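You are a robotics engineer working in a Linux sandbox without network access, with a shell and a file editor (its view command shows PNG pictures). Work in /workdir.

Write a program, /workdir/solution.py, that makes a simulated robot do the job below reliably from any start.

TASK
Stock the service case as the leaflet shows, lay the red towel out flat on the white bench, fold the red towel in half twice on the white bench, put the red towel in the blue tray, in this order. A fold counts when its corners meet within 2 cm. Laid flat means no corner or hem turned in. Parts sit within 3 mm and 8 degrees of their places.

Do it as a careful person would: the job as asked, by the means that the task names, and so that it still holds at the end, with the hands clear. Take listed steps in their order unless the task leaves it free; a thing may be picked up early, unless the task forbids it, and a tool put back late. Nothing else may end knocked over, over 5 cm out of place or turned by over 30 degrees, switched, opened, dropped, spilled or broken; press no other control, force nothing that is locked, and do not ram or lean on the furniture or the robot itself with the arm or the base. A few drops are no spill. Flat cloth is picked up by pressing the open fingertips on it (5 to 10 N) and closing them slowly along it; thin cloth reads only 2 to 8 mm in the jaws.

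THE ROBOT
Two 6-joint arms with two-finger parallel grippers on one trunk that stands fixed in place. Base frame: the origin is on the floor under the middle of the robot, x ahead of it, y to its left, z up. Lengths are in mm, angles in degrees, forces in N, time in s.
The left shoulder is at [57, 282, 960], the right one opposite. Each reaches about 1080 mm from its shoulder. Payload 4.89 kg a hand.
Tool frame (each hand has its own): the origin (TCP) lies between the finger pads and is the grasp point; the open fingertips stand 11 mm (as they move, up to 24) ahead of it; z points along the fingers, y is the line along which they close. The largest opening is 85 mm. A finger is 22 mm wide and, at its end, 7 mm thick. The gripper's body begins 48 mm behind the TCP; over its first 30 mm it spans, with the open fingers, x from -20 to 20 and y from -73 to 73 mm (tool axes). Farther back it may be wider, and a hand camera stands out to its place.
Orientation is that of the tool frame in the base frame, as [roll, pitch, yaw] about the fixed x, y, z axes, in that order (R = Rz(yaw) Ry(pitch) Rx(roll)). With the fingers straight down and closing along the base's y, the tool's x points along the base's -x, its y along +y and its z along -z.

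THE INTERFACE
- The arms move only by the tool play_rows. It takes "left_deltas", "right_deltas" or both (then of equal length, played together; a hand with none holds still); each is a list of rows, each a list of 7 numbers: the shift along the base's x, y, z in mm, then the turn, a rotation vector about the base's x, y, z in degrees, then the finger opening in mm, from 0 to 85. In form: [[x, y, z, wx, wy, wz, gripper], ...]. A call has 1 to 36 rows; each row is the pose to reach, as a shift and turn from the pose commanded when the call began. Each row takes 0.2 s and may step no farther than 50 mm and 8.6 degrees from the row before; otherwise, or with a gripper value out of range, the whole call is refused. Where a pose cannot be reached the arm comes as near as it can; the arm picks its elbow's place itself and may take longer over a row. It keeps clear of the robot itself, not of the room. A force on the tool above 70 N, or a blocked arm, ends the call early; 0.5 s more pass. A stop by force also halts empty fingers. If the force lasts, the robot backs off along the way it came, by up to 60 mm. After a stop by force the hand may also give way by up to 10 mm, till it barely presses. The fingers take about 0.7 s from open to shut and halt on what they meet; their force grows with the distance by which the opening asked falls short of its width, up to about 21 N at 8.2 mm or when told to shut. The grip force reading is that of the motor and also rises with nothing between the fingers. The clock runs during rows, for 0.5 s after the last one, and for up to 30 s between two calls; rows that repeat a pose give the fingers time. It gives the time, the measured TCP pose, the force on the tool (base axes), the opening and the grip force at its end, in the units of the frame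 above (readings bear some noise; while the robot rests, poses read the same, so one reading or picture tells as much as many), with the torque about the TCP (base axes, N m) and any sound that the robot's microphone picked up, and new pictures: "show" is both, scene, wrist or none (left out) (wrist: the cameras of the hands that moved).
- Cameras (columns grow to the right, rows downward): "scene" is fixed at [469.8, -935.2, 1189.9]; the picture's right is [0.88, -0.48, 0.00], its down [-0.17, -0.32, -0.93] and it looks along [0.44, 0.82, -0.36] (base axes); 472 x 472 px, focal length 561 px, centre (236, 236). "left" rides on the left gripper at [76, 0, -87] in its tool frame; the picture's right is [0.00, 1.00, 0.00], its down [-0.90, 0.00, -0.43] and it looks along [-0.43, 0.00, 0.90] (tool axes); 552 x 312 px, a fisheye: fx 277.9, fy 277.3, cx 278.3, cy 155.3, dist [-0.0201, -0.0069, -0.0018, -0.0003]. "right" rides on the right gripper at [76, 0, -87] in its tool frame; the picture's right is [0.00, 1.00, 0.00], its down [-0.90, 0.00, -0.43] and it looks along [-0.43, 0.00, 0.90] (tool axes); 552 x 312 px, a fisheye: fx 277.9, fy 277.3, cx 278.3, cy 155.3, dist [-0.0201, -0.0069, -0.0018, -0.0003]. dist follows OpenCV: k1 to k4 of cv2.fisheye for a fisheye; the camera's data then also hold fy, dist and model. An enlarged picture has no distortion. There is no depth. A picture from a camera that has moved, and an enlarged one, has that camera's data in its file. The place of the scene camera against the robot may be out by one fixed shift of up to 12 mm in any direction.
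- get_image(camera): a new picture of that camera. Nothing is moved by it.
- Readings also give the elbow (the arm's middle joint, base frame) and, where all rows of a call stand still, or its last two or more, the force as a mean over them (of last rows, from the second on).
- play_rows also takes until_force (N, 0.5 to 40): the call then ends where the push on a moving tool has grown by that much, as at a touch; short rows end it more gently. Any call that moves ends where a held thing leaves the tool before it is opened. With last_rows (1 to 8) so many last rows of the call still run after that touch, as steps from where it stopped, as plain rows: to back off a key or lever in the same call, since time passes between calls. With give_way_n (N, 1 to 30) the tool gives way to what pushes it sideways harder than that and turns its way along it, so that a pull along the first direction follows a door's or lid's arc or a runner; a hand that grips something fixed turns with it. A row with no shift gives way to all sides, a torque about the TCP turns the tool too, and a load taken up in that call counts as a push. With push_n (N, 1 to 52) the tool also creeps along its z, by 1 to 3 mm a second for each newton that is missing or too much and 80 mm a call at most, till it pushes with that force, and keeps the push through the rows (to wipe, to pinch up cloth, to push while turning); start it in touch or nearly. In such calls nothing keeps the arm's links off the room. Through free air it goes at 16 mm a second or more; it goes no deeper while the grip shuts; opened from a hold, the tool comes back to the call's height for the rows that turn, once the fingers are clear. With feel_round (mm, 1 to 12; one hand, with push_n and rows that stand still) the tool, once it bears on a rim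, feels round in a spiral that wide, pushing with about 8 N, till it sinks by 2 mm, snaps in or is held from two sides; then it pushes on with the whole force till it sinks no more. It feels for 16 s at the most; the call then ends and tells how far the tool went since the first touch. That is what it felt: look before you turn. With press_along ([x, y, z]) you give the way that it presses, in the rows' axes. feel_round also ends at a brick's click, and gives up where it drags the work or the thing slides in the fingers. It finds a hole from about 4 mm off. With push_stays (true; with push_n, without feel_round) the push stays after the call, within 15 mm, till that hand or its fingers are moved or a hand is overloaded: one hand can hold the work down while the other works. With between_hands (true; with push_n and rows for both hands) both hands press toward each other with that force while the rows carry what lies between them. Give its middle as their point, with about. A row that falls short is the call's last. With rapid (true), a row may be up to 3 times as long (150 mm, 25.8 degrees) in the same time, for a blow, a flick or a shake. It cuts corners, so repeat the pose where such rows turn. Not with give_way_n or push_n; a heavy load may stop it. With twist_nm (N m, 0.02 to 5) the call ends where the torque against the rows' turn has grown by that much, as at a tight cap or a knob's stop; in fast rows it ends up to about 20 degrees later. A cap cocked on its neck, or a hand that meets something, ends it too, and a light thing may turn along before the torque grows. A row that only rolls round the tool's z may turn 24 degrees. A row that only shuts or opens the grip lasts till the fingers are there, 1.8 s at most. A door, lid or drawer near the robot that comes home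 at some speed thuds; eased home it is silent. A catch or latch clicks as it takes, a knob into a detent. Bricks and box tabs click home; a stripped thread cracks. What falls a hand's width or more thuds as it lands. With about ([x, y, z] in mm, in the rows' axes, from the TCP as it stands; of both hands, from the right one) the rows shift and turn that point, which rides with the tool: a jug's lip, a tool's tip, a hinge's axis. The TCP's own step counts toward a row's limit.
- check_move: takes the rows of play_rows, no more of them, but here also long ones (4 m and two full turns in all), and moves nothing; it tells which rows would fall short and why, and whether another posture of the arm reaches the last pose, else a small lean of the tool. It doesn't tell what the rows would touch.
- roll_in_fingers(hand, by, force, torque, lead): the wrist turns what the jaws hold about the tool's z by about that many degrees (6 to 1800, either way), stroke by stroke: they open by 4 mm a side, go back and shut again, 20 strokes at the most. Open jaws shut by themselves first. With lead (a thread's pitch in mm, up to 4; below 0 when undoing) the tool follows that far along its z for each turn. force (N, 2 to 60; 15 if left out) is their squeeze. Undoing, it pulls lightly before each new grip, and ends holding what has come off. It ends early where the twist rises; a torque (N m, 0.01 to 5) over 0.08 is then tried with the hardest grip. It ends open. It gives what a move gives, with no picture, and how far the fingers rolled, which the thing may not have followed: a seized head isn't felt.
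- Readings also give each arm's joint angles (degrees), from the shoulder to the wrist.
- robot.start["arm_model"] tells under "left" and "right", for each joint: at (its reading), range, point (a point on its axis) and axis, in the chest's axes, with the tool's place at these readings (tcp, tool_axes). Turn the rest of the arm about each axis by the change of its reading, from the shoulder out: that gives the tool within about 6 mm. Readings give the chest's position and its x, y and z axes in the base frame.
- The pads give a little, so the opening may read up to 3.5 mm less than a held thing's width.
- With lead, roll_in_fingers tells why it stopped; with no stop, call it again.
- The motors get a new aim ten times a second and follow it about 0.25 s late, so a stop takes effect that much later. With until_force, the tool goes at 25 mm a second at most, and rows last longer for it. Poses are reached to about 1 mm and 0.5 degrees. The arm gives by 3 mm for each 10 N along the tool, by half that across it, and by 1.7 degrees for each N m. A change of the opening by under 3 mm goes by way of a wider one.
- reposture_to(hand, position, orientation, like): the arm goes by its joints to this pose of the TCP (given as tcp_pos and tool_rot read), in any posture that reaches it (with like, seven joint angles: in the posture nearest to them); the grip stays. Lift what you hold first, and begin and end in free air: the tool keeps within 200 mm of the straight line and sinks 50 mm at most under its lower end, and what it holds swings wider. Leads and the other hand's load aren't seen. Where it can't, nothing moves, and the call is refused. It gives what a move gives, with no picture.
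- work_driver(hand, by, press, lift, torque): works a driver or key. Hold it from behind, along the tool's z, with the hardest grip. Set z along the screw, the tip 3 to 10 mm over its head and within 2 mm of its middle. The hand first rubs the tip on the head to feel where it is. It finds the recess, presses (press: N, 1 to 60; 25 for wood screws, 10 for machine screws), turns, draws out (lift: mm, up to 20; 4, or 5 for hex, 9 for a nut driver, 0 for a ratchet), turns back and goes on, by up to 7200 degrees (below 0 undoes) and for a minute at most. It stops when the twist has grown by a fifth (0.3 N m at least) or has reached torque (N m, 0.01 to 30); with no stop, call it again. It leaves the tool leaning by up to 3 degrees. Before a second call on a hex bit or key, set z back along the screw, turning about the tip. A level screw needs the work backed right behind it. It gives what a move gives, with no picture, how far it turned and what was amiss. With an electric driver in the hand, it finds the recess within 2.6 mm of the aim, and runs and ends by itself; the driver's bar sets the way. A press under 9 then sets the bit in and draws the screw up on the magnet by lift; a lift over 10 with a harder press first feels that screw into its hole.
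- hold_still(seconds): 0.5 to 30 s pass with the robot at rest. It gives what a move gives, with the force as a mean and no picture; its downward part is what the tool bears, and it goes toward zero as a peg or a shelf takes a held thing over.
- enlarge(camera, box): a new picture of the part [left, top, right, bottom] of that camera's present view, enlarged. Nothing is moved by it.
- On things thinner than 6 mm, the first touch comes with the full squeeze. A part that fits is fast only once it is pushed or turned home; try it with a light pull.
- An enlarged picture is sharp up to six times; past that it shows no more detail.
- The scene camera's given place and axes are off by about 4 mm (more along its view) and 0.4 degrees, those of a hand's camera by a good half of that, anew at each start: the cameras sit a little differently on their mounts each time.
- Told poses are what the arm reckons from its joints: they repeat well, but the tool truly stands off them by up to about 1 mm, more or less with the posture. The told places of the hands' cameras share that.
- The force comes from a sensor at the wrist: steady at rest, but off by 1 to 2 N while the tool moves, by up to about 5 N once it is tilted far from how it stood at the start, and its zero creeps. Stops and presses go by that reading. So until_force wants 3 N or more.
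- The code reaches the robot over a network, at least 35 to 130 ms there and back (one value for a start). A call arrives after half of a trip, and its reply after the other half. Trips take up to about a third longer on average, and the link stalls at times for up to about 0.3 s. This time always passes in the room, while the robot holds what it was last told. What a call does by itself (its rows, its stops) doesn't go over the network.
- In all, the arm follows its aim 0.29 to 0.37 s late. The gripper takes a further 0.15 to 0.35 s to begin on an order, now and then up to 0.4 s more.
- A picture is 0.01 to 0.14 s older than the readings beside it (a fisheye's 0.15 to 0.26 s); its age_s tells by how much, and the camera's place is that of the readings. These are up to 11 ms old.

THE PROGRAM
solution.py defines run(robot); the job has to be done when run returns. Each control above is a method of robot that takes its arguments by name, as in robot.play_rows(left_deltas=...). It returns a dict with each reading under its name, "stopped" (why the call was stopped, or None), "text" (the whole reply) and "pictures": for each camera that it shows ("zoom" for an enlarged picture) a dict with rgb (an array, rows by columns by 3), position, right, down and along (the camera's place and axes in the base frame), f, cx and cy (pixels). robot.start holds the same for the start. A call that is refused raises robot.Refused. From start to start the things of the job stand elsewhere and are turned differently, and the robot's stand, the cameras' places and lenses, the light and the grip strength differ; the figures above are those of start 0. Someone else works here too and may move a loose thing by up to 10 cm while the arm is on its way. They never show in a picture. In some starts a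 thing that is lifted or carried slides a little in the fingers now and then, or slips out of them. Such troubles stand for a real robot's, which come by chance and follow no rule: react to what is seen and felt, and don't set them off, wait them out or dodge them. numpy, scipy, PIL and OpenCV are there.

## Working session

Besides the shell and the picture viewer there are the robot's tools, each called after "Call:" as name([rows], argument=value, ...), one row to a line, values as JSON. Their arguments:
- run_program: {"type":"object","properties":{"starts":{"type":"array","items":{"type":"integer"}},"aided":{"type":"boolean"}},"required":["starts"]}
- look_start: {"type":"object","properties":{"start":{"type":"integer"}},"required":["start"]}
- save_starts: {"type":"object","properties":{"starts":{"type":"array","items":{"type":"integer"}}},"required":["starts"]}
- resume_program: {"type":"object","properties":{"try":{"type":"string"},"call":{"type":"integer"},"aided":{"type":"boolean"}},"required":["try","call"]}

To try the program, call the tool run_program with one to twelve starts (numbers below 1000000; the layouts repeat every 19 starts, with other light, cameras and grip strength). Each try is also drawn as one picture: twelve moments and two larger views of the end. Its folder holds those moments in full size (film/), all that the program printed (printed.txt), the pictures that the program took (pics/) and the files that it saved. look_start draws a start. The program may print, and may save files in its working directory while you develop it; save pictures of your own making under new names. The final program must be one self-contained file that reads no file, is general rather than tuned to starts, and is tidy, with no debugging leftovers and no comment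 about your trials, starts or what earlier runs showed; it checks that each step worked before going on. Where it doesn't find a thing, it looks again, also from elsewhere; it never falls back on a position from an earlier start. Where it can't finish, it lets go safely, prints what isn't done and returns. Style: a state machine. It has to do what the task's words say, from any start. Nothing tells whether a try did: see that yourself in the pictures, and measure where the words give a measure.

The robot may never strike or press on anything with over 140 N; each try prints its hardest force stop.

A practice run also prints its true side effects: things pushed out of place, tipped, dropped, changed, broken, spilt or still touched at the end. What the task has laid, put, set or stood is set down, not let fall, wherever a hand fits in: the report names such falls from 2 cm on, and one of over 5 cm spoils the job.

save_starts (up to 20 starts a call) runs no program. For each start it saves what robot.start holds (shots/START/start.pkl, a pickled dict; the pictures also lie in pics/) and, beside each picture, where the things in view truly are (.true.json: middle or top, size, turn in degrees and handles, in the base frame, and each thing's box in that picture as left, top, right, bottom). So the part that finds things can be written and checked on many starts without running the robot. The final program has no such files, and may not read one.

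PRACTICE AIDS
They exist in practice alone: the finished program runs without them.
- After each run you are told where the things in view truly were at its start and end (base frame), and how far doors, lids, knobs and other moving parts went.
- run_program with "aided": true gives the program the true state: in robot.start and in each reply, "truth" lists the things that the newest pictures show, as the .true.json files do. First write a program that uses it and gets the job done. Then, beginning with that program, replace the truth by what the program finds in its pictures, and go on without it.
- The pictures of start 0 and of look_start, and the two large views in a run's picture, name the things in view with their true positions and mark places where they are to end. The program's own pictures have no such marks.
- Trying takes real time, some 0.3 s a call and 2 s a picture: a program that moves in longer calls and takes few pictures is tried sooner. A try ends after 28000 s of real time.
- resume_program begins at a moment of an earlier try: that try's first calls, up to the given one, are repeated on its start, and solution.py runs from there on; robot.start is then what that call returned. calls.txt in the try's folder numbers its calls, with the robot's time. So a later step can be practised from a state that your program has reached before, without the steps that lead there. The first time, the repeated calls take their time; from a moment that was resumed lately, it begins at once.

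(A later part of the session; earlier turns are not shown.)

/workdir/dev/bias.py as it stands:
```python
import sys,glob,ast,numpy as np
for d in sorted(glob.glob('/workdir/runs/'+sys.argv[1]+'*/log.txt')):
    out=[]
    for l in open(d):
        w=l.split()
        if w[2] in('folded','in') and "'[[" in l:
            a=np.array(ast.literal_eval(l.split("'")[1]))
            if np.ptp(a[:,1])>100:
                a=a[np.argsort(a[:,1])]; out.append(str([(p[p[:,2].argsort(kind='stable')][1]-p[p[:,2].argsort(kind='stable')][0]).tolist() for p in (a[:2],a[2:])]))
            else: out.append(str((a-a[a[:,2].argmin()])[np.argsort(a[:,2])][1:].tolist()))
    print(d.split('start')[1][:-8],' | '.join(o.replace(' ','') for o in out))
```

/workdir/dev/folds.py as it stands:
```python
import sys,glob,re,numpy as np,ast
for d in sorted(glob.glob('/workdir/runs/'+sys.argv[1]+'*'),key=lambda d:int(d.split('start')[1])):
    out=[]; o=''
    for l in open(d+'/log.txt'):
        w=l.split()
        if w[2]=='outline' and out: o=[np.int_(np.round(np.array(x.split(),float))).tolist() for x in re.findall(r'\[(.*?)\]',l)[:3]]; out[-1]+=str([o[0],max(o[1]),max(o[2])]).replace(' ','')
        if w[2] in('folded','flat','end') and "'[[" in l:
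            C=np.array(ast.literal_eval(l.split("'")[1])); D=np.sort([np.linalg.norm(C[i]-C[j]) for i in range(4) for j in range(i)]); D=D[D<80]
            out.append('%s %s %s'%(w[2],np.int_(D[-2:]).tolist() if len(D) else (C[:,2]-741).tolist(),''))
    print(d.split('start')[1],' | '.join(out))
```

Call:
run_program(starts=[75,94,78,90,73,74,81,82,83,79], aided=true)

```text
start 75: the program ran to its end; ended at 1656 s after 879 calls; force stops 0; side effects: none; picture: runs/071_start75/film.png
truly, at the start (base frame, mm): service case middle [896.0, -84.0, 756.0], turned 91.0 degrees; belt carton middle [864.0, -272.0, 775.0], turned -15.0 degrees; rod oil bottle middle [962.0, -305.0, 778.0], turned -171.0 degrees; swab tube middle [769.0, -190.0, 781.0], turned -91.0 degrees; spare feed motor middle [775.0, -353.0, 769.0], turned 47.0 degrees; grease pot middle [771.0, -136.0, 758.0], turned -134.0 degrees; fuse carton middle [763.0, -261.0, 760.0], turned -62.0 degrees; flanged idler middle [652.0, -115.0, 749.0], turned 36.0 degrees; idler spring middle [670.0, -16.0, 761.0], turned 138.0 degrees; small tape roll middle [691.0, -220.0, 749.0], turned -59.0 degrees; red towel middle [749.0, 323.0, 762.0], its own corners [[725.0, 361.0, 741.0], [669.0, 236.0, 741.0], [712.0, 235.0, 773.0], [846.0, 418.0, 741.0]], 27% lying open; white bench top [945.0, 50.0, 740.0], turned -90.0 degrees; blue tray top [1003.0, 287.0, 744.0], turned -76.0 degrees; spring stand middle [655.0, -375.0, 749.0], turned 0.0 degrees
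truly, at the end (base frame, mm): service case middle [896.0, -84.0, 756.0], turned 91.0 degrees; belt carton middle [850.0, -150.0, 780.0], turned 91.0 degrees; rod oil bottle middle [848.0, -86.0, 783.0], turned -143.0 degrees; swab tube middle [847.0, -22.0, 786.0], turned -118.0 degrees; spare feed motor middle [897.0, -148.0, 774.0], turned 73.0 degrees; grease pot middle [895.0, -85.0, 763.0], turned -89.0 degrees; fuse carton middle [895.0, -20.0, 765.0], turned -89.0 degrees; flanged idler middle [944.0, -148.0, 766.0], turned 25.0 degrees; idler spring middle [942.0, -84.0, 766.0], turned 129.0 degrees; small tape roll middle [941.0, -19.0, 766.0], turned -49.0 degrees; red towel middle [785.0, 230.0, 742.0], its own corners [[954.0, 79.0, 743.0], [626.0, 102.0, 753.0], [612.0, 388.0, 743.0], [962.0, 365.0, 741.0]], 95% lying open; blue tray top [1100.0, 411.0, 744.0], turned -90.0 degrees; spring stand middle [655.0, -375.0, 749.0], turned 0.0 degrees
 the arm can: row 1 (row 1: the arm would meet the other arm; short by 8.0 mm and 0.0 degrees)'] None
spread_towel: the left hand did not get where it was sent
SHORT 1634.8 ['right hand out of reach, approached as far as the arm can: row 1 (row 1: the arm would meet the other arm; short by 8.0 mm and 0.0 degrees)'] None
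spread_towel: the left hand did not get where it was sent
SHORT 1635.9 ['right hand out of reach, approached as far as the arm can: row 1 (row 1: the arm would meet the other arm; short by 8.0 mm and 0.0 degrees)'] None
spread_towel: the left hand did not get where it was sent
SHORT 1637.0 ['right hand out of reach, approached as far as the arm can: row 1 (row 1: the arm would meet the other arm; short by 8.0 mm and 0.0 degrees)'] None
spread_towel: the left hand did not get where it was sent
SHORT 1638.2 ['right hand out of reach, approached as far as the arm can: row 1 (row 1: the arm would meet the other arm; short by 8.0 mm and 0.0 degrees)'] None
spread_towel: the left hand did not get where it was sent
SHORT 1639.3 ['right hand out of reach, approached as far as the arm can: row 1 (row 1: the arm would meet the other arm; short by 8.0 mm and 0.0 degrees)'] None
spread_towel: the left hand did not get where it was sent
SHORT 1640.4 ['right hand out of reach, approached as far as the arm can: row 1 (row 1: the arm would meet the other arm; short by 8.0 mm and 0.0 degrees)'] None
spread_towel: the left hand did not get where it was sent
SHORT 1641.5 ['right hand out of reach, approached as far as the arm can: row 1 (row 1: the arm would meet the other arm; short by 28.0 mm and 0.0 degrees)'] None
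return_tray: the right hand did not get where it was sent
SHORT 1642.7 ['right hand out of reach, approached as far as the arm can: row 1 (row 1: the arm would meet the other arm; short by 28.0 mm and 0.0 degrees)'] None
return_tray: the right hand did not get where it was sent
SHORT 1643.8 ['right hand out of reach, approached as far as the arm can: row 1 (row 1: the arm would meet the other arm; short by 28.0 mm and 0.0 degrees)'] None
return_tray: the right hand did not get where it was sent
SHORT 1644.9 ['right hand out of reach, approached as far as the arm can: row 1 (row 1: the arm would meet the other arm; short by 28.0 mm and 0.0 degrees)'] None
return_tray: the right hand did not get where it was sent
Not done: laying the towel out flat; the first fold; the second fold; putting the towel in the tray; sliding the tray back to its place

start 94: the program ran to its end; ended at 891 s after 507 calls; force stops 0; side effects: none; picture: runs/071_start94/film.png
truly, at the start (base frame, mm): service case middle [896.0, -84.0, 756.0], turned 91.0 degrees; belt carton middle [864.0, -272.0, 775.0], turned -15.0 degrees; rod oil bottle middle [962.0, -305.0, 778.0], turned -171.0 degrees; swab tube middle [769.0, -190.0, 781.0], turned -91.0 degrees; spare feed motor middle [775.0, -353.0, 769.0], turned 47.0 degrees; grease pot middle [771.0, -136.0, 758.0], turned -134.0 degrees; fuse carton middle [763.0, -261.0, 760.0], turned -62.0 degrees; flanged idler middle [652.0, -115.0, 749.0], turned 36.0 degrees; idler spring middle [670.0, -16.0, 761.0], turned 138.0 degrees; small tape roll middle [691.0, -220.0, 749.0], turned -59.0 degrees; red towel middle [749.0, 323.0, 762.0], its own corners [[725.0, 361.0, 741.0], [669.0, 236.0, 741.0], [712.0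, 235.0, 773.0], [846.0, 418.0, 741.0]], 27% lying open; white bench top [945.0, 50.0, 740.0], turned -90.0 degrees; blue tray top [1003.0, 287.0, 744.0], turned -76.0 degrees; spring stand middle [655.0, -375.0, 749.0], turned 0.0 degrees
truly, at the end (base frame, mm): service case middle [896.0, -84.0, 756.0], turned 91.0 degrees; belt carton middle [850.0, -150.0, 780.0], turned 91.0 degrees; rod oil bottle middle [848.0, -85.0, 783.0], turned -143.0 degrees; swab tube middle [848.0, -21.0, 786.0], turned -125.0 degrees; spare feed motor middle [897.0, -149.0, 774.0], turned 63.0 degrees; grease pot middle [896.0, -85.0, 763.0], turned -89.0 degrees; fuse carton middle [894.0, -20.0, 765.0], turned -88.0 degrees; flanged idler middle [944.0, -147.0, 766.0], turned 28.0 degrees; idler spring middle [943.0, -84.0, 766.0], turned 123.0 degrees; small tape roll middle [941.0, -19.0, 766.0], turned -46.0 degrees; red towel middle [991.0, 285.0, 748.0], its own corners [[948.0, 182.0, 748.0], [941.0, 185.0, 748.0], [935.0, 189.0, 745.0], [949.0, 184.0, 754.0]], 27% lying open; blue tray top [999.0, 286.0, 744.0], turned -76.0 degrees; spring stand middle [655.0, -375.0, 749.0], turned 0.0 degrees
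The job is done.

start 78: the program ran to its end; ended at 1005 s after 553 calls; force stops 0; side effects: none; picture: runs/071_start78/film.png
truly, at the start (base frame, mm): service case middle [938.0, -344.0, 756.0], turned -61.0 degrees; belt carton middle [722.0, -295.0, 775.0], turned -151.0 degrees; rod oil bottle middle [694.0, -157.0, 778.0], turned 46.0 degrees; swab tube middle [752.0, -240.0, 781.0], turned -96.0 degrees; spare feed motor middle [642.0, -364.0, 769.0], turned 174.0 degrees; grease pot middle [786.0, -523.0, 758.0], turned 148.0 degrees; fuse carton middle [645.0, -311.0, 760.0], turned -91.0 degrees; flanged idler middle [692.0, -407.0, 749.0], turned 58.0 degrees; idler spring middle [771.0, -437.0, 761.0], turned -177.0 degrees; small tape roll middle [674.0, -537.0, 749.0], turned 51.0 degrees; red towel middle [735.0, 224.0, 761.0], its own corners [[712.0, 249.0, 742.0], [665.0, 132.0, 741.0], [698.0, 138.0, 771.0], [831.0, 353.0, 743.0]], 27% lying open; white bench top [945.0, -50.0, 740.0], turned -90.0 degrees; blue tray top [995.0, 208.0, 744.0], turned -73.0 degrees; spring stand middle [655.0, -475.0, 749.0], turned 0.0 degrees; blue tray middle [995.0, 208.0, 755.0], turned -73.0 degrees
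truly, at the end (base frame, mm): service case middle [938.0, -344.0, 756.0], turned -61.0 degrees; belt carton middle [948.0, -265.0, 780.0], turned 120.0 degrees; rod oil bottle middle [978.0, -320.0, 783.0], turned 33.0 degrees; swab tube middle [1010.0, -376.0, 786.0], turned -148.0 degrees; spare feed motor middle [907.0, -288.0, 774.0], turned -157.0 degrees; grease pot middle [938.0, -343.0, 763.0], turned 120.0 degrees; fuse carton middle [968.0, -399.0, 765.0], turned -61.0 degrees; flanged idler middle [865.0, -311.0, 766.0], turned 67.0 degrees; idler spring middle [897.0, -367.0, 766.0], turned -166.0 degrees; small tape roll middle [928.0, -423.0, 766.0], turned 87.0 degrees; red towel middle [985.0, 204.0, 748.0], its own corners [[949.0, 99.0, 749.0], [941.0, 102.0, 749.0], [939.0, 103.0, 745.0], [949.0, 101.0, 753.0]], 27% lying open; white bench top [945.0, -50.0, 740.0], turned -90.0 degrees; blue tray top [994.0, 207.0, 744.0], turned -73.0 degrees; spring stand middle [655.0, -475.0, 749.0], turned 0.0 degrees
The job is done.

start 90: the program ran to its end; ended at 789 s after 464 calls; force stops 0; side effects: none; picture: runs/071_start90/film.png
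truly, at the start (base frame, mm): service case middle [929.0, -284.0, 756.0], turned -91.0 degrees; belt carton middle [803.0, -151.0, 775.0], turned -15.0 degrees; rod oil bottle middle [789.0, -206.0, 778.0], turned 101.0 degrees; swab tube middle [737.0, -308.0, 781.0], turned -105.0 degrees; spare feed motor middle [702.0, -564.0, 769.0], turned 155.0 degrees; grease pot middle [875.0, -438.0, 758.0], turned -4.0 degrees; fuse carton middle [676.0, -395.0, 760.0], turned 117.0 degrees; flanged idler middle [676.0, -248.0, 749.0], turned -27.0 degrees; idler spring middle [782.0, -299.0, 761.0], turned -39.0 degrees; small tape roll middle [934.0, -508.0, 749.0], turned 74.0 degrees; red towel middle [739.0, 311.0, 759.0], its own corners [[713.0, 345.0, 741.0], [654.0, 223.0, 742.0], [705.0, 237.0, 770.0], [871.0, 393.0, 743.0]], 29% lying open; white bench top [945.0, -50.0, 740.0], turned -90.0 degrees; blue tray top [1068.0, 282.0, 744.0], turned -109.0 degrees
truly, at the end (base frame, mm): service case middle [929.0, -284.0, 756.0], turned -91.0 degrees; belt carton middle [976.0, -220.0, 780.0], turned -91.0 degrees; rod oil bottle middle [976.0, -284.0, 783.0], turned 45.0 degrees; swab tube middle [975.0, -348.0, 786.0], turned -97.0 degrees; spare feed motor middle [930.0, -220.0, 774.0], turned -176.0 degrees; grease pot middle [929.0, -284.0, 763.0], turned 89.0 degrees; fuse carton middle [929.0, -348.0, 765.0], turned 89.0 degrees; flanged idler middle [883.0, -220.0, 766.0], turned -23.0 degrees; idler spring middle [882.0, -284.0, 766.0], turned -36.0 degrees; small tape roll middle [881.0, -347.0, 766.0], turned 62.0 degrees; red towel middle [1057.0, 289.0, 747.0], its own corners [[1018.0, 391.0, 750.0], [1014.0, 391.0, 748.0], [1016.0, 393.0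, 747.0], [1022.0, 394.0, 745.0]], 27% lying open; white bench top [945.0, -50.0, 740.0], turned -90.0 degrees; blue tray top [1066.0, 283.0, 744.0], turned -108.0 degrees; spring stand middle [655.0, -475.0, 749.0], turned 0.0 degrees
The job is done.

start 73: the program ran to its end; ended at 828 s after 476 calls; force stops 0; side effects: none; picture: runs/071_start73/film.png
truly, at the start (base frame, mm): service case middle [923.0, -286.0, 756.0], turned -83.0 degrees; belt carton middle [708.0, -219.0, 775.0], turned 175.0 degrees; rod oil bottle middle [791.0, -100.0, 778.0], turned -31.0 degrees; swab tube middle [786.0, -208.0, 781.0], turned -82.0 degrees; spare feed motor middle [716.0, -395.0, 769.0], turned 15.0 degrees; grease pot middle [626.0, -232.0, 758.0], turned -100.0 degrees; fuse carton middle [689.0, -34.0, 760.0], turned 87.0 degrees; flanged idler middle [745.0, -332.0, 749.0], turned -168.0 degrees; idler spring middle [679.0, -319.0, 761.0], turned 150.0 degrees; small tape roll middle [676.0, -469.0, 749.0], turned -177.0 degrees; red towel middle [728.0, 368.0, 759.0], its own corners [[705.0, 397.0, 741.0], [667.0, 264.0, 741.0], [725.0, 264.0, 766.0], [825.0, 468.0, 741.0]], 29% lying open; white bench top [945.0, 50.0, 740.0], turned -90.0 degrees; blue tray top [1088.0, 272.0, 744.0], turned -67.0 degrees; spring stand middle [655.0, -375.0, 749.0], turned 0.0 degrees
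truly, at the end (base frame, mm): service case middle [923.0, -286.0, 756.0], turned -83.0 degrees; belt carton middle [961.0, -217.0, 780.0], turned 97.0 degrees; rod oil bottle middle [969.0, -281.0, 783.0], turned -63.0 degrees; swab tube middle [977.0, -344.0, 786.0], turned -90.0 degrees; spare feed motor middle [916.0, -223.0, 774.0], turned 32.0 degrees; grease pot middle [924.0, -287.0, 763.0], turned -83.0 degrees; fuse carton middle [931.0, -350.0, 765.0], turned 97.0 degrees; flanged idler middle [868.0, -229.0, 766.0], turned -152.0 degrees; idler spring middle [876.0, -292.0, 766.0], turned 154.0 degrees; small tape roll middle [884.0, -356.0, 766.0], turned -170.0 degrees; red towel middle [1084.0, 265.0, 750.0], its own corners [[980.0, 320.0, 746.0], [992.0, 319.0, 745.0], [997.0, 324.0, 754.0], [998.0, 327.0, 754.0]], 27% lying open; white bench top [945.0, 50.0, 740.0], turned -90.0 degrees; blue tray top [1088.0, 271.0, 744.0], turned -67.0 degrees; spring stand middle [655.0, -375.0, 749.0], turned 0.0 degrees
The job is done.

start 74: the program ran to its end; ended at 822 s after 495 calls; force stops 0; side effects: none; picture: runs/071_start74/film.png
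truly, at the start (base frame, mm): service case middle [955.0, -374.0, 756.0], turned -101.0 degrees; belt carton middle [786.0, -503.0, 775.0], turned -17.0 degrees; rod oil bottle middle [762.0, -413.0, 778.0], turned -63.0 degrees; swab tube middle [793.0, -68.0, 781.0], turned -91.0 degrees; spare feed motor middle [669.0, -207.0, 769.0], turned 44.0 degrees; grease pot middle [793.0, -266.0, 758.0], turned 50.0 degrees; fuse carton middle [693.0, -465.0, 760.0], turned 85.0 degrees; flanged idler middle [643.0, -20.0, 749.0], turned -179.0 degrees; idler spring middle [723.0, -325.0, 761.0], turned -132.0 degrees; small tape roll middle [882.0, -148.0, 749.0], turned -46.0 degrees; red towel middle [723.0, 400.0, 761.0], its own corners [[694.0, 444.0, 741.0], [657.0, 298.0, 741.0], [725.0, 301.0, 761.0], [804.0, 511.0, 741.0]], 27% lying open; white bench top [945.0, 50.0, 740.0], turned -90.0 degrees; blue tray top [1040.0, 411.0, 744.0], turned -105.0 degrees; spring stand middle [655.0, -375.0, 749.0], turned 0.0 degrees
truly, at the end (base frame, mm): service case middle [955.0, -374.0, 756.0], turned -101.0 degrees; belt carton middle [1013.0, -320.0, 780.0], turned 79.0 degrees; rod oil bottle middle [1001.0, -383.0, 783.0], turned -77.0 degrees; swab tube middle [989.0, -446.0, 786.0], turned -113.0 degrees; spare feed motor middle [967.0, -311.0, 774.0], turned 48.0 degrees; grease pot middle [955.0, -374.0, 763.0], turned 80.0 degrees; fuse carton middle [943.0, -437.0, 765.0], turned 79.0 degrees; flanged idler middle [922.0, -302.0, 766.0], turned 155.0 degrees; idler spring middle [910.0, -366.0, 766.0], turned -141.0 degrees; small tape roll middle [897.0, -428.0, 766.0], turned -88.0 degrees; red towel middle [1035.0, 415.0, 747.0], its own corners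 [[986.0, 517.0, 747.0], [992.0, 518.0, 745.0], [990.0, 515.0, 749.0], [985.0, 514.0, 749.0]], 27% lying open; white bench top [945.0, 50.0, 740.0], turned -90.0 degrees; blue tray top [1043.0, 411.0, 744.0], turned -105.0 degrees; spring stand middle [655.0, -375.0, 749.0], turned 0.0 degrees
The job is done.

start 81: the program ran to its end; ended at 1083 s after 587 calls; force stops 0; side effects: none; picture: runs/071_start81/film.png
truly, at the start (base frame, mm): service case middle [927.0, -224.0, 756.0], turned 4.0 degrees; belt carton middle [738.0, -247.0, 775.0], turned -77.0 degrees; rod oil bottle middle [764.0, -6.0, 778.0], turned -99.0 degrees; swab tube middle [741.0, -93.0, 781.0], turned -95.0 degrees; spare feed motor middle [729.0, 106.0, 769.0], turned 139.0 degrees; grease pot middle [930.0, -44.0, 758.0], turned 55.0 degrees; fuse carton middle [670.0, -86.0, 760.0], turned 8.0 degrees; flanged idler middle [654.0, -216.0, 749.0], turned 178.0 degrees; idler spring middle [818.0, -359.0, 761.0], turned 37.0 degrees; small tape roll middle [700.0, -362.0, 749.0], turned 107.0 degrees; red towel middle [752.0, 443.0, 758.0], its own corners [[726.0, 466.0, 741.0], [698.0, 340.0, 741.0], [761.0, 384.0, 756.0], [822.0, 563.0, 741.0]], 28% lying open; white bench top [945.0, 150.0, 740.0], turned -90.0 degrees; blue tray top [1109.0, 449.0, 744.0], turned -84.0 degrees; spring stand middle [655.0, -275.0, 749.0], turned 0.0 degrees
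truly, at the end (base frame, mm): service case middle [927.0, -224.0, 756.0], turned 4.0 degrees; belt carton middle [859.0, -181.0, 780.0], turned 4.0 degrees; rod oil bottle middle [923.0, -177.0, 783.0], turned -119.0 degrees; swab tube middle [988.0, -173.0, 786.0], turned -89.0 degrees; spare feed motor middle [863.0, -228.0, 774.0], turned -169.0 degrees; grease pot middle [926.0, -223.0, 763.0], turned 4.0 degrees; fuse carton middle [990.0, -219.0, 765.0], turned 4.0 degrees; flanged idler middle [865.0, -275.0, 766.0], turned 116.0 degrees; idler spring middle [930.0, -270.0, 766.0], turned 7.0 degrees; small tape roll middle [994.0, -266.0, 766.0], turned -180.0 degrees; red towel middle [1095.0, 446.0, 751.0], its own corners [[1042.0, 352.0, 750.0], [1038.0, 363.0, 745.0], [1040.0, 355.0, 746.0], [1045.0, 349.0, 749.0]], 26% lying open; white bench top [945.0, 150.0, 740.0], turned -90.0 degrees; blue tray top [1108.0, 446.0, 744.0], turned -85.0 degrees; spring stand middle [655.0, -275.0, 749.0], turned 0.0 degrees
The job is done.

start 82: the program ran to its end; ended at 821 s after 496 calls; force stops 0; side effects: none; picture: runs/071_start82/film.png
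truly, at the start (base frame, mm): service case middle [967.0, -349.0, 756.0], turned 90.0 degrees; belt carton middle [715.0, -457.0, 775.0], turned -79.0 degrees; rod oil bottle middle [829.0, -471.0, 778.0], turned -118.0 degrees; swab tube middle [885.0, -149.0, 781.0], turned -75.0 degrees; spare feed motor middle [662.0, -487.0, 769.0], turned -104.0 degrees; grease pot middle [818.0, -370.0, 758.0], turned -28.0 degrees; fuse carton middle [904.0, -62.0, 760.0], turned 157.0 degrees; flanged idler middle [730.0, -62.0, 749.0], turned -160.0 degrees; idler spring middle [704.0, -318.0, 761.0], turned -51.0 degrees; small tape roll middle [648.0, -237.0, 749.0], turned -89.0 degrees; red towel middle [757.0, 378.0, 760.0], its own corners [[733.0, 397.0, 741.0], [716.0, 263.0, 745.0], [772.0, 313.0, 771.0], [815.0, 507.0, 741.0]], 25% lying open; white bench top [945.0, 50.0, 740.0], turned -90.0 degrees; blue tray top [1097.0, 399.0, 744.0], turned -119.0 degrees; spring stand middle [655.0, -375.0, 749.0], turned 0.0 degrees
truly, at the end (base frame, mm): service case middle [967.0, -349.0, 756.0], turned 90.0 degrees; belt carton middle [921.0, -414.0, 780.0], turned -90.0 degrees; rod oil bottle middle [920.0, -349.0, 783.0], turned -127.0 degrees; swab tube middle [920.0, -285.0, 786.0], turned -80.0 degrees; spare feed motor middle [967.0, -413.0, 774.0], turned -94.0 degrees; grease pot middle [967.0, -349.0, 763.0], turned -90.0 degrees; fuse carton middle [967.0, -285.0, 765.0], turned 90.0 degrees; flanged idler middle [1015.0, -413.0, 766.0], turned 178.0 degrees; idler spring middle [1014.0, -349.0, 766.0], turned -54.0 degrees; small tape roll middle [1015.0, -285.0, 766.0], turned -84.0 degrees; red towel middle [1093.0, 402.0, 747.0], its own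 corners [[1071.0, 512.0, 746.0], [1078.0, 512.0, 745.0], [1075.0, 510.0, 750.0], [1071.0, 511.0, 748.0]], 27% lying open; white bench top [945.0, 50.0, 740.0], turned -90.0 degrees; blue tray top [1099.0, 397.0, 744.0], turned -119.0 degrees; spring stand middle [655.0, -375.0, 749.0], turned 0.0 degrees
The job is done.

start 83: the program ran to its end; ended at 1149 s after 631 calls; force stops 0; side effects: none; picture: runs/071_start83/film.png
truly, at the start (base frame, mm): service case middle [930.0, -302.0, 756.0], turned -99.0 degrees; belt carton middle [731.0, -192.0, 775.0], turned 175.0 degrees; rod oil bottle middle [655.0, -300.0, 778.0], turned 163.0 degrees; swab tube middle [795.0, -215.0, 781.0], turned -74.0 degrees; spare feed motor middle [741.0, -379.0, 769.0], turned -127.0 degrees; grease pot middle [745.0, -135.0, 758.0], turned 97.0 degrees; fuse carton middle [746.0, -451.0, 760.0], turned -68.0 degrees; flanged idler middle [770.0, -509.0, 749.0], turned 178.0 degrees; idler spring middle [674.0, -376.0, 761.0], turned 69.0 degrees; small tape roll middle [888.0, -495.0, 749.0], turned -76.0 degrees; red towel middle [752.0, 257.0, 760.0], its own corners [[727.0, 271.0, 741.0], [724.0, 138.0, 741.0], [754.0, 185.0, 769.0], [822.0, 366.0, 741.0]], 25% lying open; white bench top [945.0, -50.0, 740.0], turned -90.0 degrees; blue tray top [1008.0, 332.0, 744.0], turned -112.0 degrees; spring stand middle [655.0, -475.0, 749.0], turned 0.0 degrees
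truly, at the end (base frame, mm): service case middle [930.0, -302.0, 756.0], turned -99.0 degrees; belt carton middle [986.0, -246.0, 780.0], turned 81.0 degrees; rod oil bottle middle [976.0, -310.0, 783.0], turned -168.0 degrees; swab tube middle [966.0, -372.0, 786.0], turned -89.0 degrees; spare feed motor middle [940.0, -239.0, 774.0], turned -116.0 degrees; grease pot middle [931.0, -302.0, 763.0], turned 80.0 degrees; fuse carton middle [919.0, -364.0, 765.0], turned -99.0 degrees; flanged idler middle [894.0, -231.0, 766.0], turned -174.0 degrees; idler spring middle [884.0, -294.0, 766.0], turned 82.0 degrees; small tape roll middle [873.0, -358.0, 766.0], turned -92.0 degrees; red towel middle [994.0, 341.0, 751.0], its own corners [[905.0, 277.0, 754.0], [926.0, 302.0, 745.0], [905.0, 277.0, 745.0], [906.0, 278.0, 747.0]], 25% lying open; white bench top [945.0, -50.0, 740.0], turned -90.0 degrees; blue tray top [1007.0, 332.0, 744.0], turned -112.0 degrees; spring stand middle [655.0, -475.0, 749.0], turned 0.0 degrees
take_far_corner: the pinch caught too little cloth
The job is done.

start 79: the program ran to its end; ended at 850 s after 502 calls; force stops 0; side effects: none; picture: runs/071_start79/film.png
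truly, at the start (base frame, mm): service case middle [913.0, -366.0, 756.0], turned -88.0 degrees; belt carton middle [662.0, -255.0, 775.0], turned -160.0 degrees; rod oil bottle middle [759.0, -505.0, 778.0], turned -152.0 degrees; swab tube middle [774.0, -167.0, 781.0], turned -131.0 degrees; spare feed motor middle [687.0, -145.0, 769.0], turned 1.0 degrees; grease pot middle [765.0, -386.0, 758.0], turned -159.0 degrees; fuse carton middle [858.0, -544.0, 760.0], turned -18.0 degrees; flanged idler middle [640.0, -134.0, 749.0], turned 87.0 degrees; idler spring middle [771.0, -453.0, 761.0], turned -4.0 degrees; small tape roll middle [689.0, -341.0, 749.0], turned -131.0 degrees; red towel middle [745.0, 343.0, 759.0], its own corners [[707.0, 375.0, 741.0], [697.0, 231.0, 741.0], [747.0, 250.0, 771.0], [821.0, 461.0, 741.0]], 30% lying open; white bench top [945.0, -50.0, 740.0], turned -90.0 degrees; blue tray top [1066.0, 171.0, 744.0], turned -103.0 degrees; spring stand middle [655.0, -475.0, 749.0], turned 0.0 degrees
truly, at the end (base frame, mm): service case middle [913.0, -366.0, 756.0], turned -88.0 degrees; belt carton middle [959.0, -300.0, 780.0], turned -89.0 degrees; rod oil bottle middle [960.0, -364.0, 783.0], turned -163.0 degrees; swab tube middle [963.0, -428.0, 786.0], turned -148.0 degrees; spare feed motor middle [912.0, -302.0, 774.0], turned -15.0 degrees; grease pot middle [913.0, -366.0, 763.0], turned -88.0 degrees; fuse carton middle [915.0, -430.0, 765.0], turned -89.0 degrees; flanged idler middle [865.0, -303.0, 766.0], turned 79.0 degrees; idler spring middle [866.0, -367.0, 766.0], turned 14.0 degrees; small tape roll middle [869.0, -431.0, 766.0], turned -133.0 degrees; red towel middle [1064.0, 172.0, 747.0], its own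 corners [[1014.0, 272.0, 748.0], [1018.0, 273.0, 745.0], [1019.0, 270.0, 752.0], [1013.0, 270.0, 750.0]], 27% lying open; white bench top [945.0, -50.0, 740.0], turned -90.0 degrees; blue tray top [1070.0, 169.0, 744.0], turned -103.0 degrees; spring stand middle [655.0, -475.0, 749.0], turned 0.0 degrees
survey: not found: idler spring
The job is done.
```

```bash
cd /workdir && ls runs | tail -15 && cat runs/071_start75/printed.txt | tail -40 && grep -n "STATE" runs/071_start75/log.txt | tail -40
```

```text
069_start134
069_start135
069_start136
069_start137
070_start135
071_start73
071_start74
071_start75
071_start78
071_start79
071_start81
071_start82
071_start83
071_start90
071_start94
spread_towel: the left hand did not get where it was sent
SHORT 1624.7 ['right hand out of reach, approached as far as the arm can: row 1 (row 1: the arm would meet the other arm; short by 8.0 mm and 0.0 degrees)'] None
spread_towel: the left hand did not get where it was sent
SHORT 1625.8 ['right hand out of reach, approached as far as the arm can: row 1 (row 1: the arm would meet the other arm; short by 8.0 mm and 0.0 degrees)'] None
spread_towel: the left hand did not get where it was sent
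SHORT 1627.0 ['right hand out of reach, approached as far as the arm can: row 1 (row 1: the arm would meet the other arm; short by 8.0 mm and 0.0 degrees)'] None
spread_towel: the left hand did not get where it was sent
SHORT 1628.1 ['right hand out of reach, approached as far as the arm can: row 1 (row 1: the arm would meet the other arm; short by 8.0 mm and 0.0 degrees)'] None
spread_towel: the left hand did not get where it was sent
SHORT 1629.2 ['right hand out of reach, approached as far as the arm can: row 1 (row 1: the arm would meet the other arm; short by 8.0 mm and 0.0 degrees)'] None
spread_towel: the left hand did not get where it was sent
SHORT 1630.3 ['right hand out of reach, approached as far as the arm can: row 1 (row 1: the arm would meet the other arm; short by 8.0 mm and 0.0 degrees)'] None
spread_towel: the left hand did not get where it was sent
SHORT 1631.4 ['right hand out of reach, approached as far as the arm can: row 1 (row 1: the arm would meet the other arm; short by 8.0 mm and 0.0 degrees)'] None
spread_towel: the left hand did not get where it was sent
SHORT 1632.5 ['right hand out of reach, approached as far as the arm can: row 1 (row 1: the arm would meet the other arm; short by 8.0 mm and 0.0 degrees)'] None
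spread_towel: the left hand did not get where it was sent
SHORT 1633.6 ['right hand out of reach, approached as far as the arm can: row 1 (row 1: the arm would meet the other arm; short by 8.0 mm and 0.0 degrees)'] None
spread_towel: the left hand did not get where it was sent
SHORT 1634.8 ['right hand out of reach, approached as far as the arm can: row 1 (row 1: the arm would meet the other arm; short by 8.0 mm and 0.0 degrees)'] None
spread_towel: the left hand did not get where it was sent
SHORT 1635.9 ['right hand out of reach, approached as far as the arm can: row 1 (row 1: the arm would meet the other arm; short by 8.0 mm and 0.0 degrees)'] None
spread_towel: the left hand did not get where it was sent
SHORT 1637.0 ['right hand out of reach, approached as far as the arm can: row 1 (row 1: the arm would meet the other arm; short by 8.0 mm and 0.0 degrees)'] None
spread_towel: the left hand did not get where it was sent
SHORT 1638.2 ['right hand out of reach, approached as far as the arm can: row 1 (row 1: the arm would meet the other arm; short by 8.0 mm and 0.0 degrees)'] None
spread_towel: the left hand did not get where it was sent
SHORT 1639.3 ['right hand out of reach, approached as far as the arm can: row 1 (row 1: the arm would meet the other arm; short by 8.0 mm and 0.0 degrees)'] None
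spread_towel: the left hand did not get where it was sent
SHORT 1640.4 ['right hand out of reach, approached as far as the arm can: row 1 (row 1: the arm would meet the other arm; short by 8.0 mm and 0.0 degrees)'] None
spread_towel: the left hand did not get where it was sent
SHORT 1641.5 ['right hand out of reach, approached as far as the arm can: row 1 (row 1: the arm would meet the other arm; short by 28.0 mm and 0.0 degrees)'] None
return_tray: the right hand did not get where it was sent
SHORT 1642.7 ['right hand out of reach, approached as far as the arm can: row 1 (row 1: the arm would meet the other arm; short by 28.0 mm and 0.0 degrees)'] None
return_tray: the right hand did not get where it was sent
SHORT 1643.8 ['right hand out of reach, approached as far as the arm can: row 1 (row 1: the arm would meet the other arm; short by 28.0 mm and 0.0 degrees)'] None
return_tray: the right hand did not get where it was sent
SHORT 1644.9 ['right hand out of reach, approached as far as the arm can: row 1 (row 1: the arm would meet the other arm; short by 28.0 mm and 0.0 degrees)'] None
return_tray: the right hand did not get where it was sent
Not done: laying the towel out flat; the first fold; the second fold; putting the towel in the tray; sliding the tray back to its place
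460:1622.5 v204 STATE regain_towel call 836
461:1622.5 v204 STATE spread_towel call 836
464:1623.6 v204 STATE regain_towel call 838
465:1623.6 v204 STATE spread_towel call 838
468:1624.7 v204 STATE regain_towel call 840
469:1624.7 v204 STATE spread_towel call 840
472:1625.8 v204 STATE regain_towel call 842
473:1625.8 v204 STATE spread_towel call 842
476:1627.0 v204 STATE regain_towel call 844
477:1627.0 v204 STATE spread_towel call 844
480:1628.1 v204 STATE regain_towel call 846
481:1628.1 v204 STATE spread_towel call 846
484:1629.2 v204 STATE regain_towel call 848
485:1629.2 v204 STATE spread_towel call 848
488:1630.3 v204 STATE regain_towel call 850
489:1630.3 v204 STATE spread_towel call 850
492:1631.4 v204 STATE regain_towel call 852
493:1631.4 v204 STATE spread_towel call 852
496:1632.5 v204 STATE regain_towel call 854
497:1632.5 v204 STATE spread_towel call 854
500:1633.6 v204 STATE regain_towel call 856
501:1633.6 v204 STATE spread_towel call 856
504:1634.8 v204 STATE regain_towel call 858
505:1634.8 v204 STATE spread_towel call 858
508:1635.9 v204 STATE regain_towel call 860
509:1635.9 v204 STATE spread_towel call 860
512:1637.0 v204 STATE regain_towel call 862
513:1637.0 v204 STATE spread_towel call 862
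516:1638.2 v204 STATE regain_towel call 864
517:1638.2 v204 STATE spread_towel call 864
520:1639.3 v204 STATE regain_towel call 866
521:1639.3 v204 STATE spread_towel call 866
524:1640.4 v204 STATE regain_towel call 868
525:1640.4 v204 STATE give_up call 868
526:1640.4 v204 STATE return_tray call 868
529:1641.5 v204 STATE return_tray call 870
532:1642.7 v204 STATE return_tray call 872
535:1643.8 v204 STATE return_tray call 874
538:1644.9 v204 STATE return_tray call 876
539:1644.9 v204 STATE withdraw call 876
```

```bash
cd /workdir && python3 dev/folds.py 071; python3 dev/bias.py 071
```

```text
73 flat [0, 3, 0, 0] [[356,282,349,291],4,6] | folded [8, 10] [[166,293,172,287],5,0] | folded [16, 17] [[137,158,158,170],10,0] | end [19, 20] 
74 flat [2, 2, 0, 3] [[356,290,353,292],4,3] | folded [2, 4] [[172,295,174,291],2,1] | folded [9, 10] [[145,171,151,175],4,0] | end [6, 9] 
75 flat [0, 6, 11, 3] [[353,290,354,288],4,7] | flat [3, 12, 2, 0] [[284,337,287,346],11,3]
78 flat [0, 7, 0, 1] [[291,349,294,351],4,1] | folded [2, 4] [[143,355,141,350],3,1] | folded [7, 9] [[179,138,180,142],4,0] | end [11, 12] 
79 flat [5, 2, 4, 2] [[352,291,356,294],1,4] | folded [4, 8] [[172,292,175,292],2,1] | folded [11, 11] [[148,170,152,173],4,0] | end [7, 7] 
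81 flat [0, 5, 6, 0] [[292,349,293,353],3,2] | folded [2, 6] [[143,356,145,353],2,1] | folded [16, 18] [[176,138,182,142],6,0] | end [12, 16] 
82 flat [1, 1, 0, 3] [[353,288,354,292],3,4] | folded [1, 4] [[173,296,175,293],2,2] | folded [11, 12] [[147,170,153,174],5,0] | end [7, 7] 
83 flat [1, 8, 0, 13] [[293,347,289,349],5,1] | folded [12, 12] [[138,356,142,348],4,0] | folded [32, 34] [[173,132,183,140],9,0] | end [32, 33] 
90 flat [0, 1, 0, 2] [[351,288,352,293],4,0] | folded [2, 4] [[171,296,171,294],1,1] | folded [11, 13] [[146,171,150,175],3,1] | end [7, 9] 
94 flat [1, 2, 0, 2] [[292,346,292,350],4,1] | folded [2, 4] [[144,355,141,352],2,2] | folded [11, 12] [[176,140,177,146],5,0] | end [15, 17] 
73 [[-1,10,0],[3,1,8]] | [[17,-2,0],[11,-1,9],[14,2,9]] | [[-10,6,1],[6,4,9],[9,6,9]]
74 [[-2,0,1],[-1,1,4]] | [[-5,-1,2],[-9,-4,2],[-7,-4,4]] | [[-5,-2,2],[0,-3,4],[-6,-5,4]]
75 
78 [[-1,0,4],[0,1,2]] | [[-1,0,3],[-6,-2,4],[-5,-1,8]] | [[9,-8,4],[2,-2,4],[9,-6,8]]
79 [[-1,0,4],[-2,2,8]] | [[-5,-2,3],[-10,-4,4],[-7,-3,8]] | [[-4,-2,3],[-5,-4,5],[1,-2,7]]
81 [[-1,-2,1],[1,0,6]] | [[-11,-6,1],[-15,-8,6],[-14,-6,7]] | [[2,-9,1],[5,-15,4],[3,-13,5]]
82 [[0,-1,1],[-2,0,4]] | [[-10,-4,1],[-11,-4,3],[-9,-4,5]] | [[-6,-3,1],[-5,-4,3],[-2,-3,5]]
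83 [[2,-5,11],[3,-2,12]] | [[-32,8,0],[-31,8,2],[-32,7,10]] | [[-9,-30,0],[-9,-30,2],[-9,-30,10]]
90 [[-1,-2,1],[-2,1,4]] | [[-12,-5,2],[-6,-2,2],[-10,-5,4]] | [[-6,-3,2],[-6,-5,3],[-3,-4,5]]
94 [[-1,0,4],[0,1,2]] | [[-3,-2,2],[-8,-7,3],[-7,-5,9]] | [[12,-10,3],[5,-5,3],[13,-8,9]]
```

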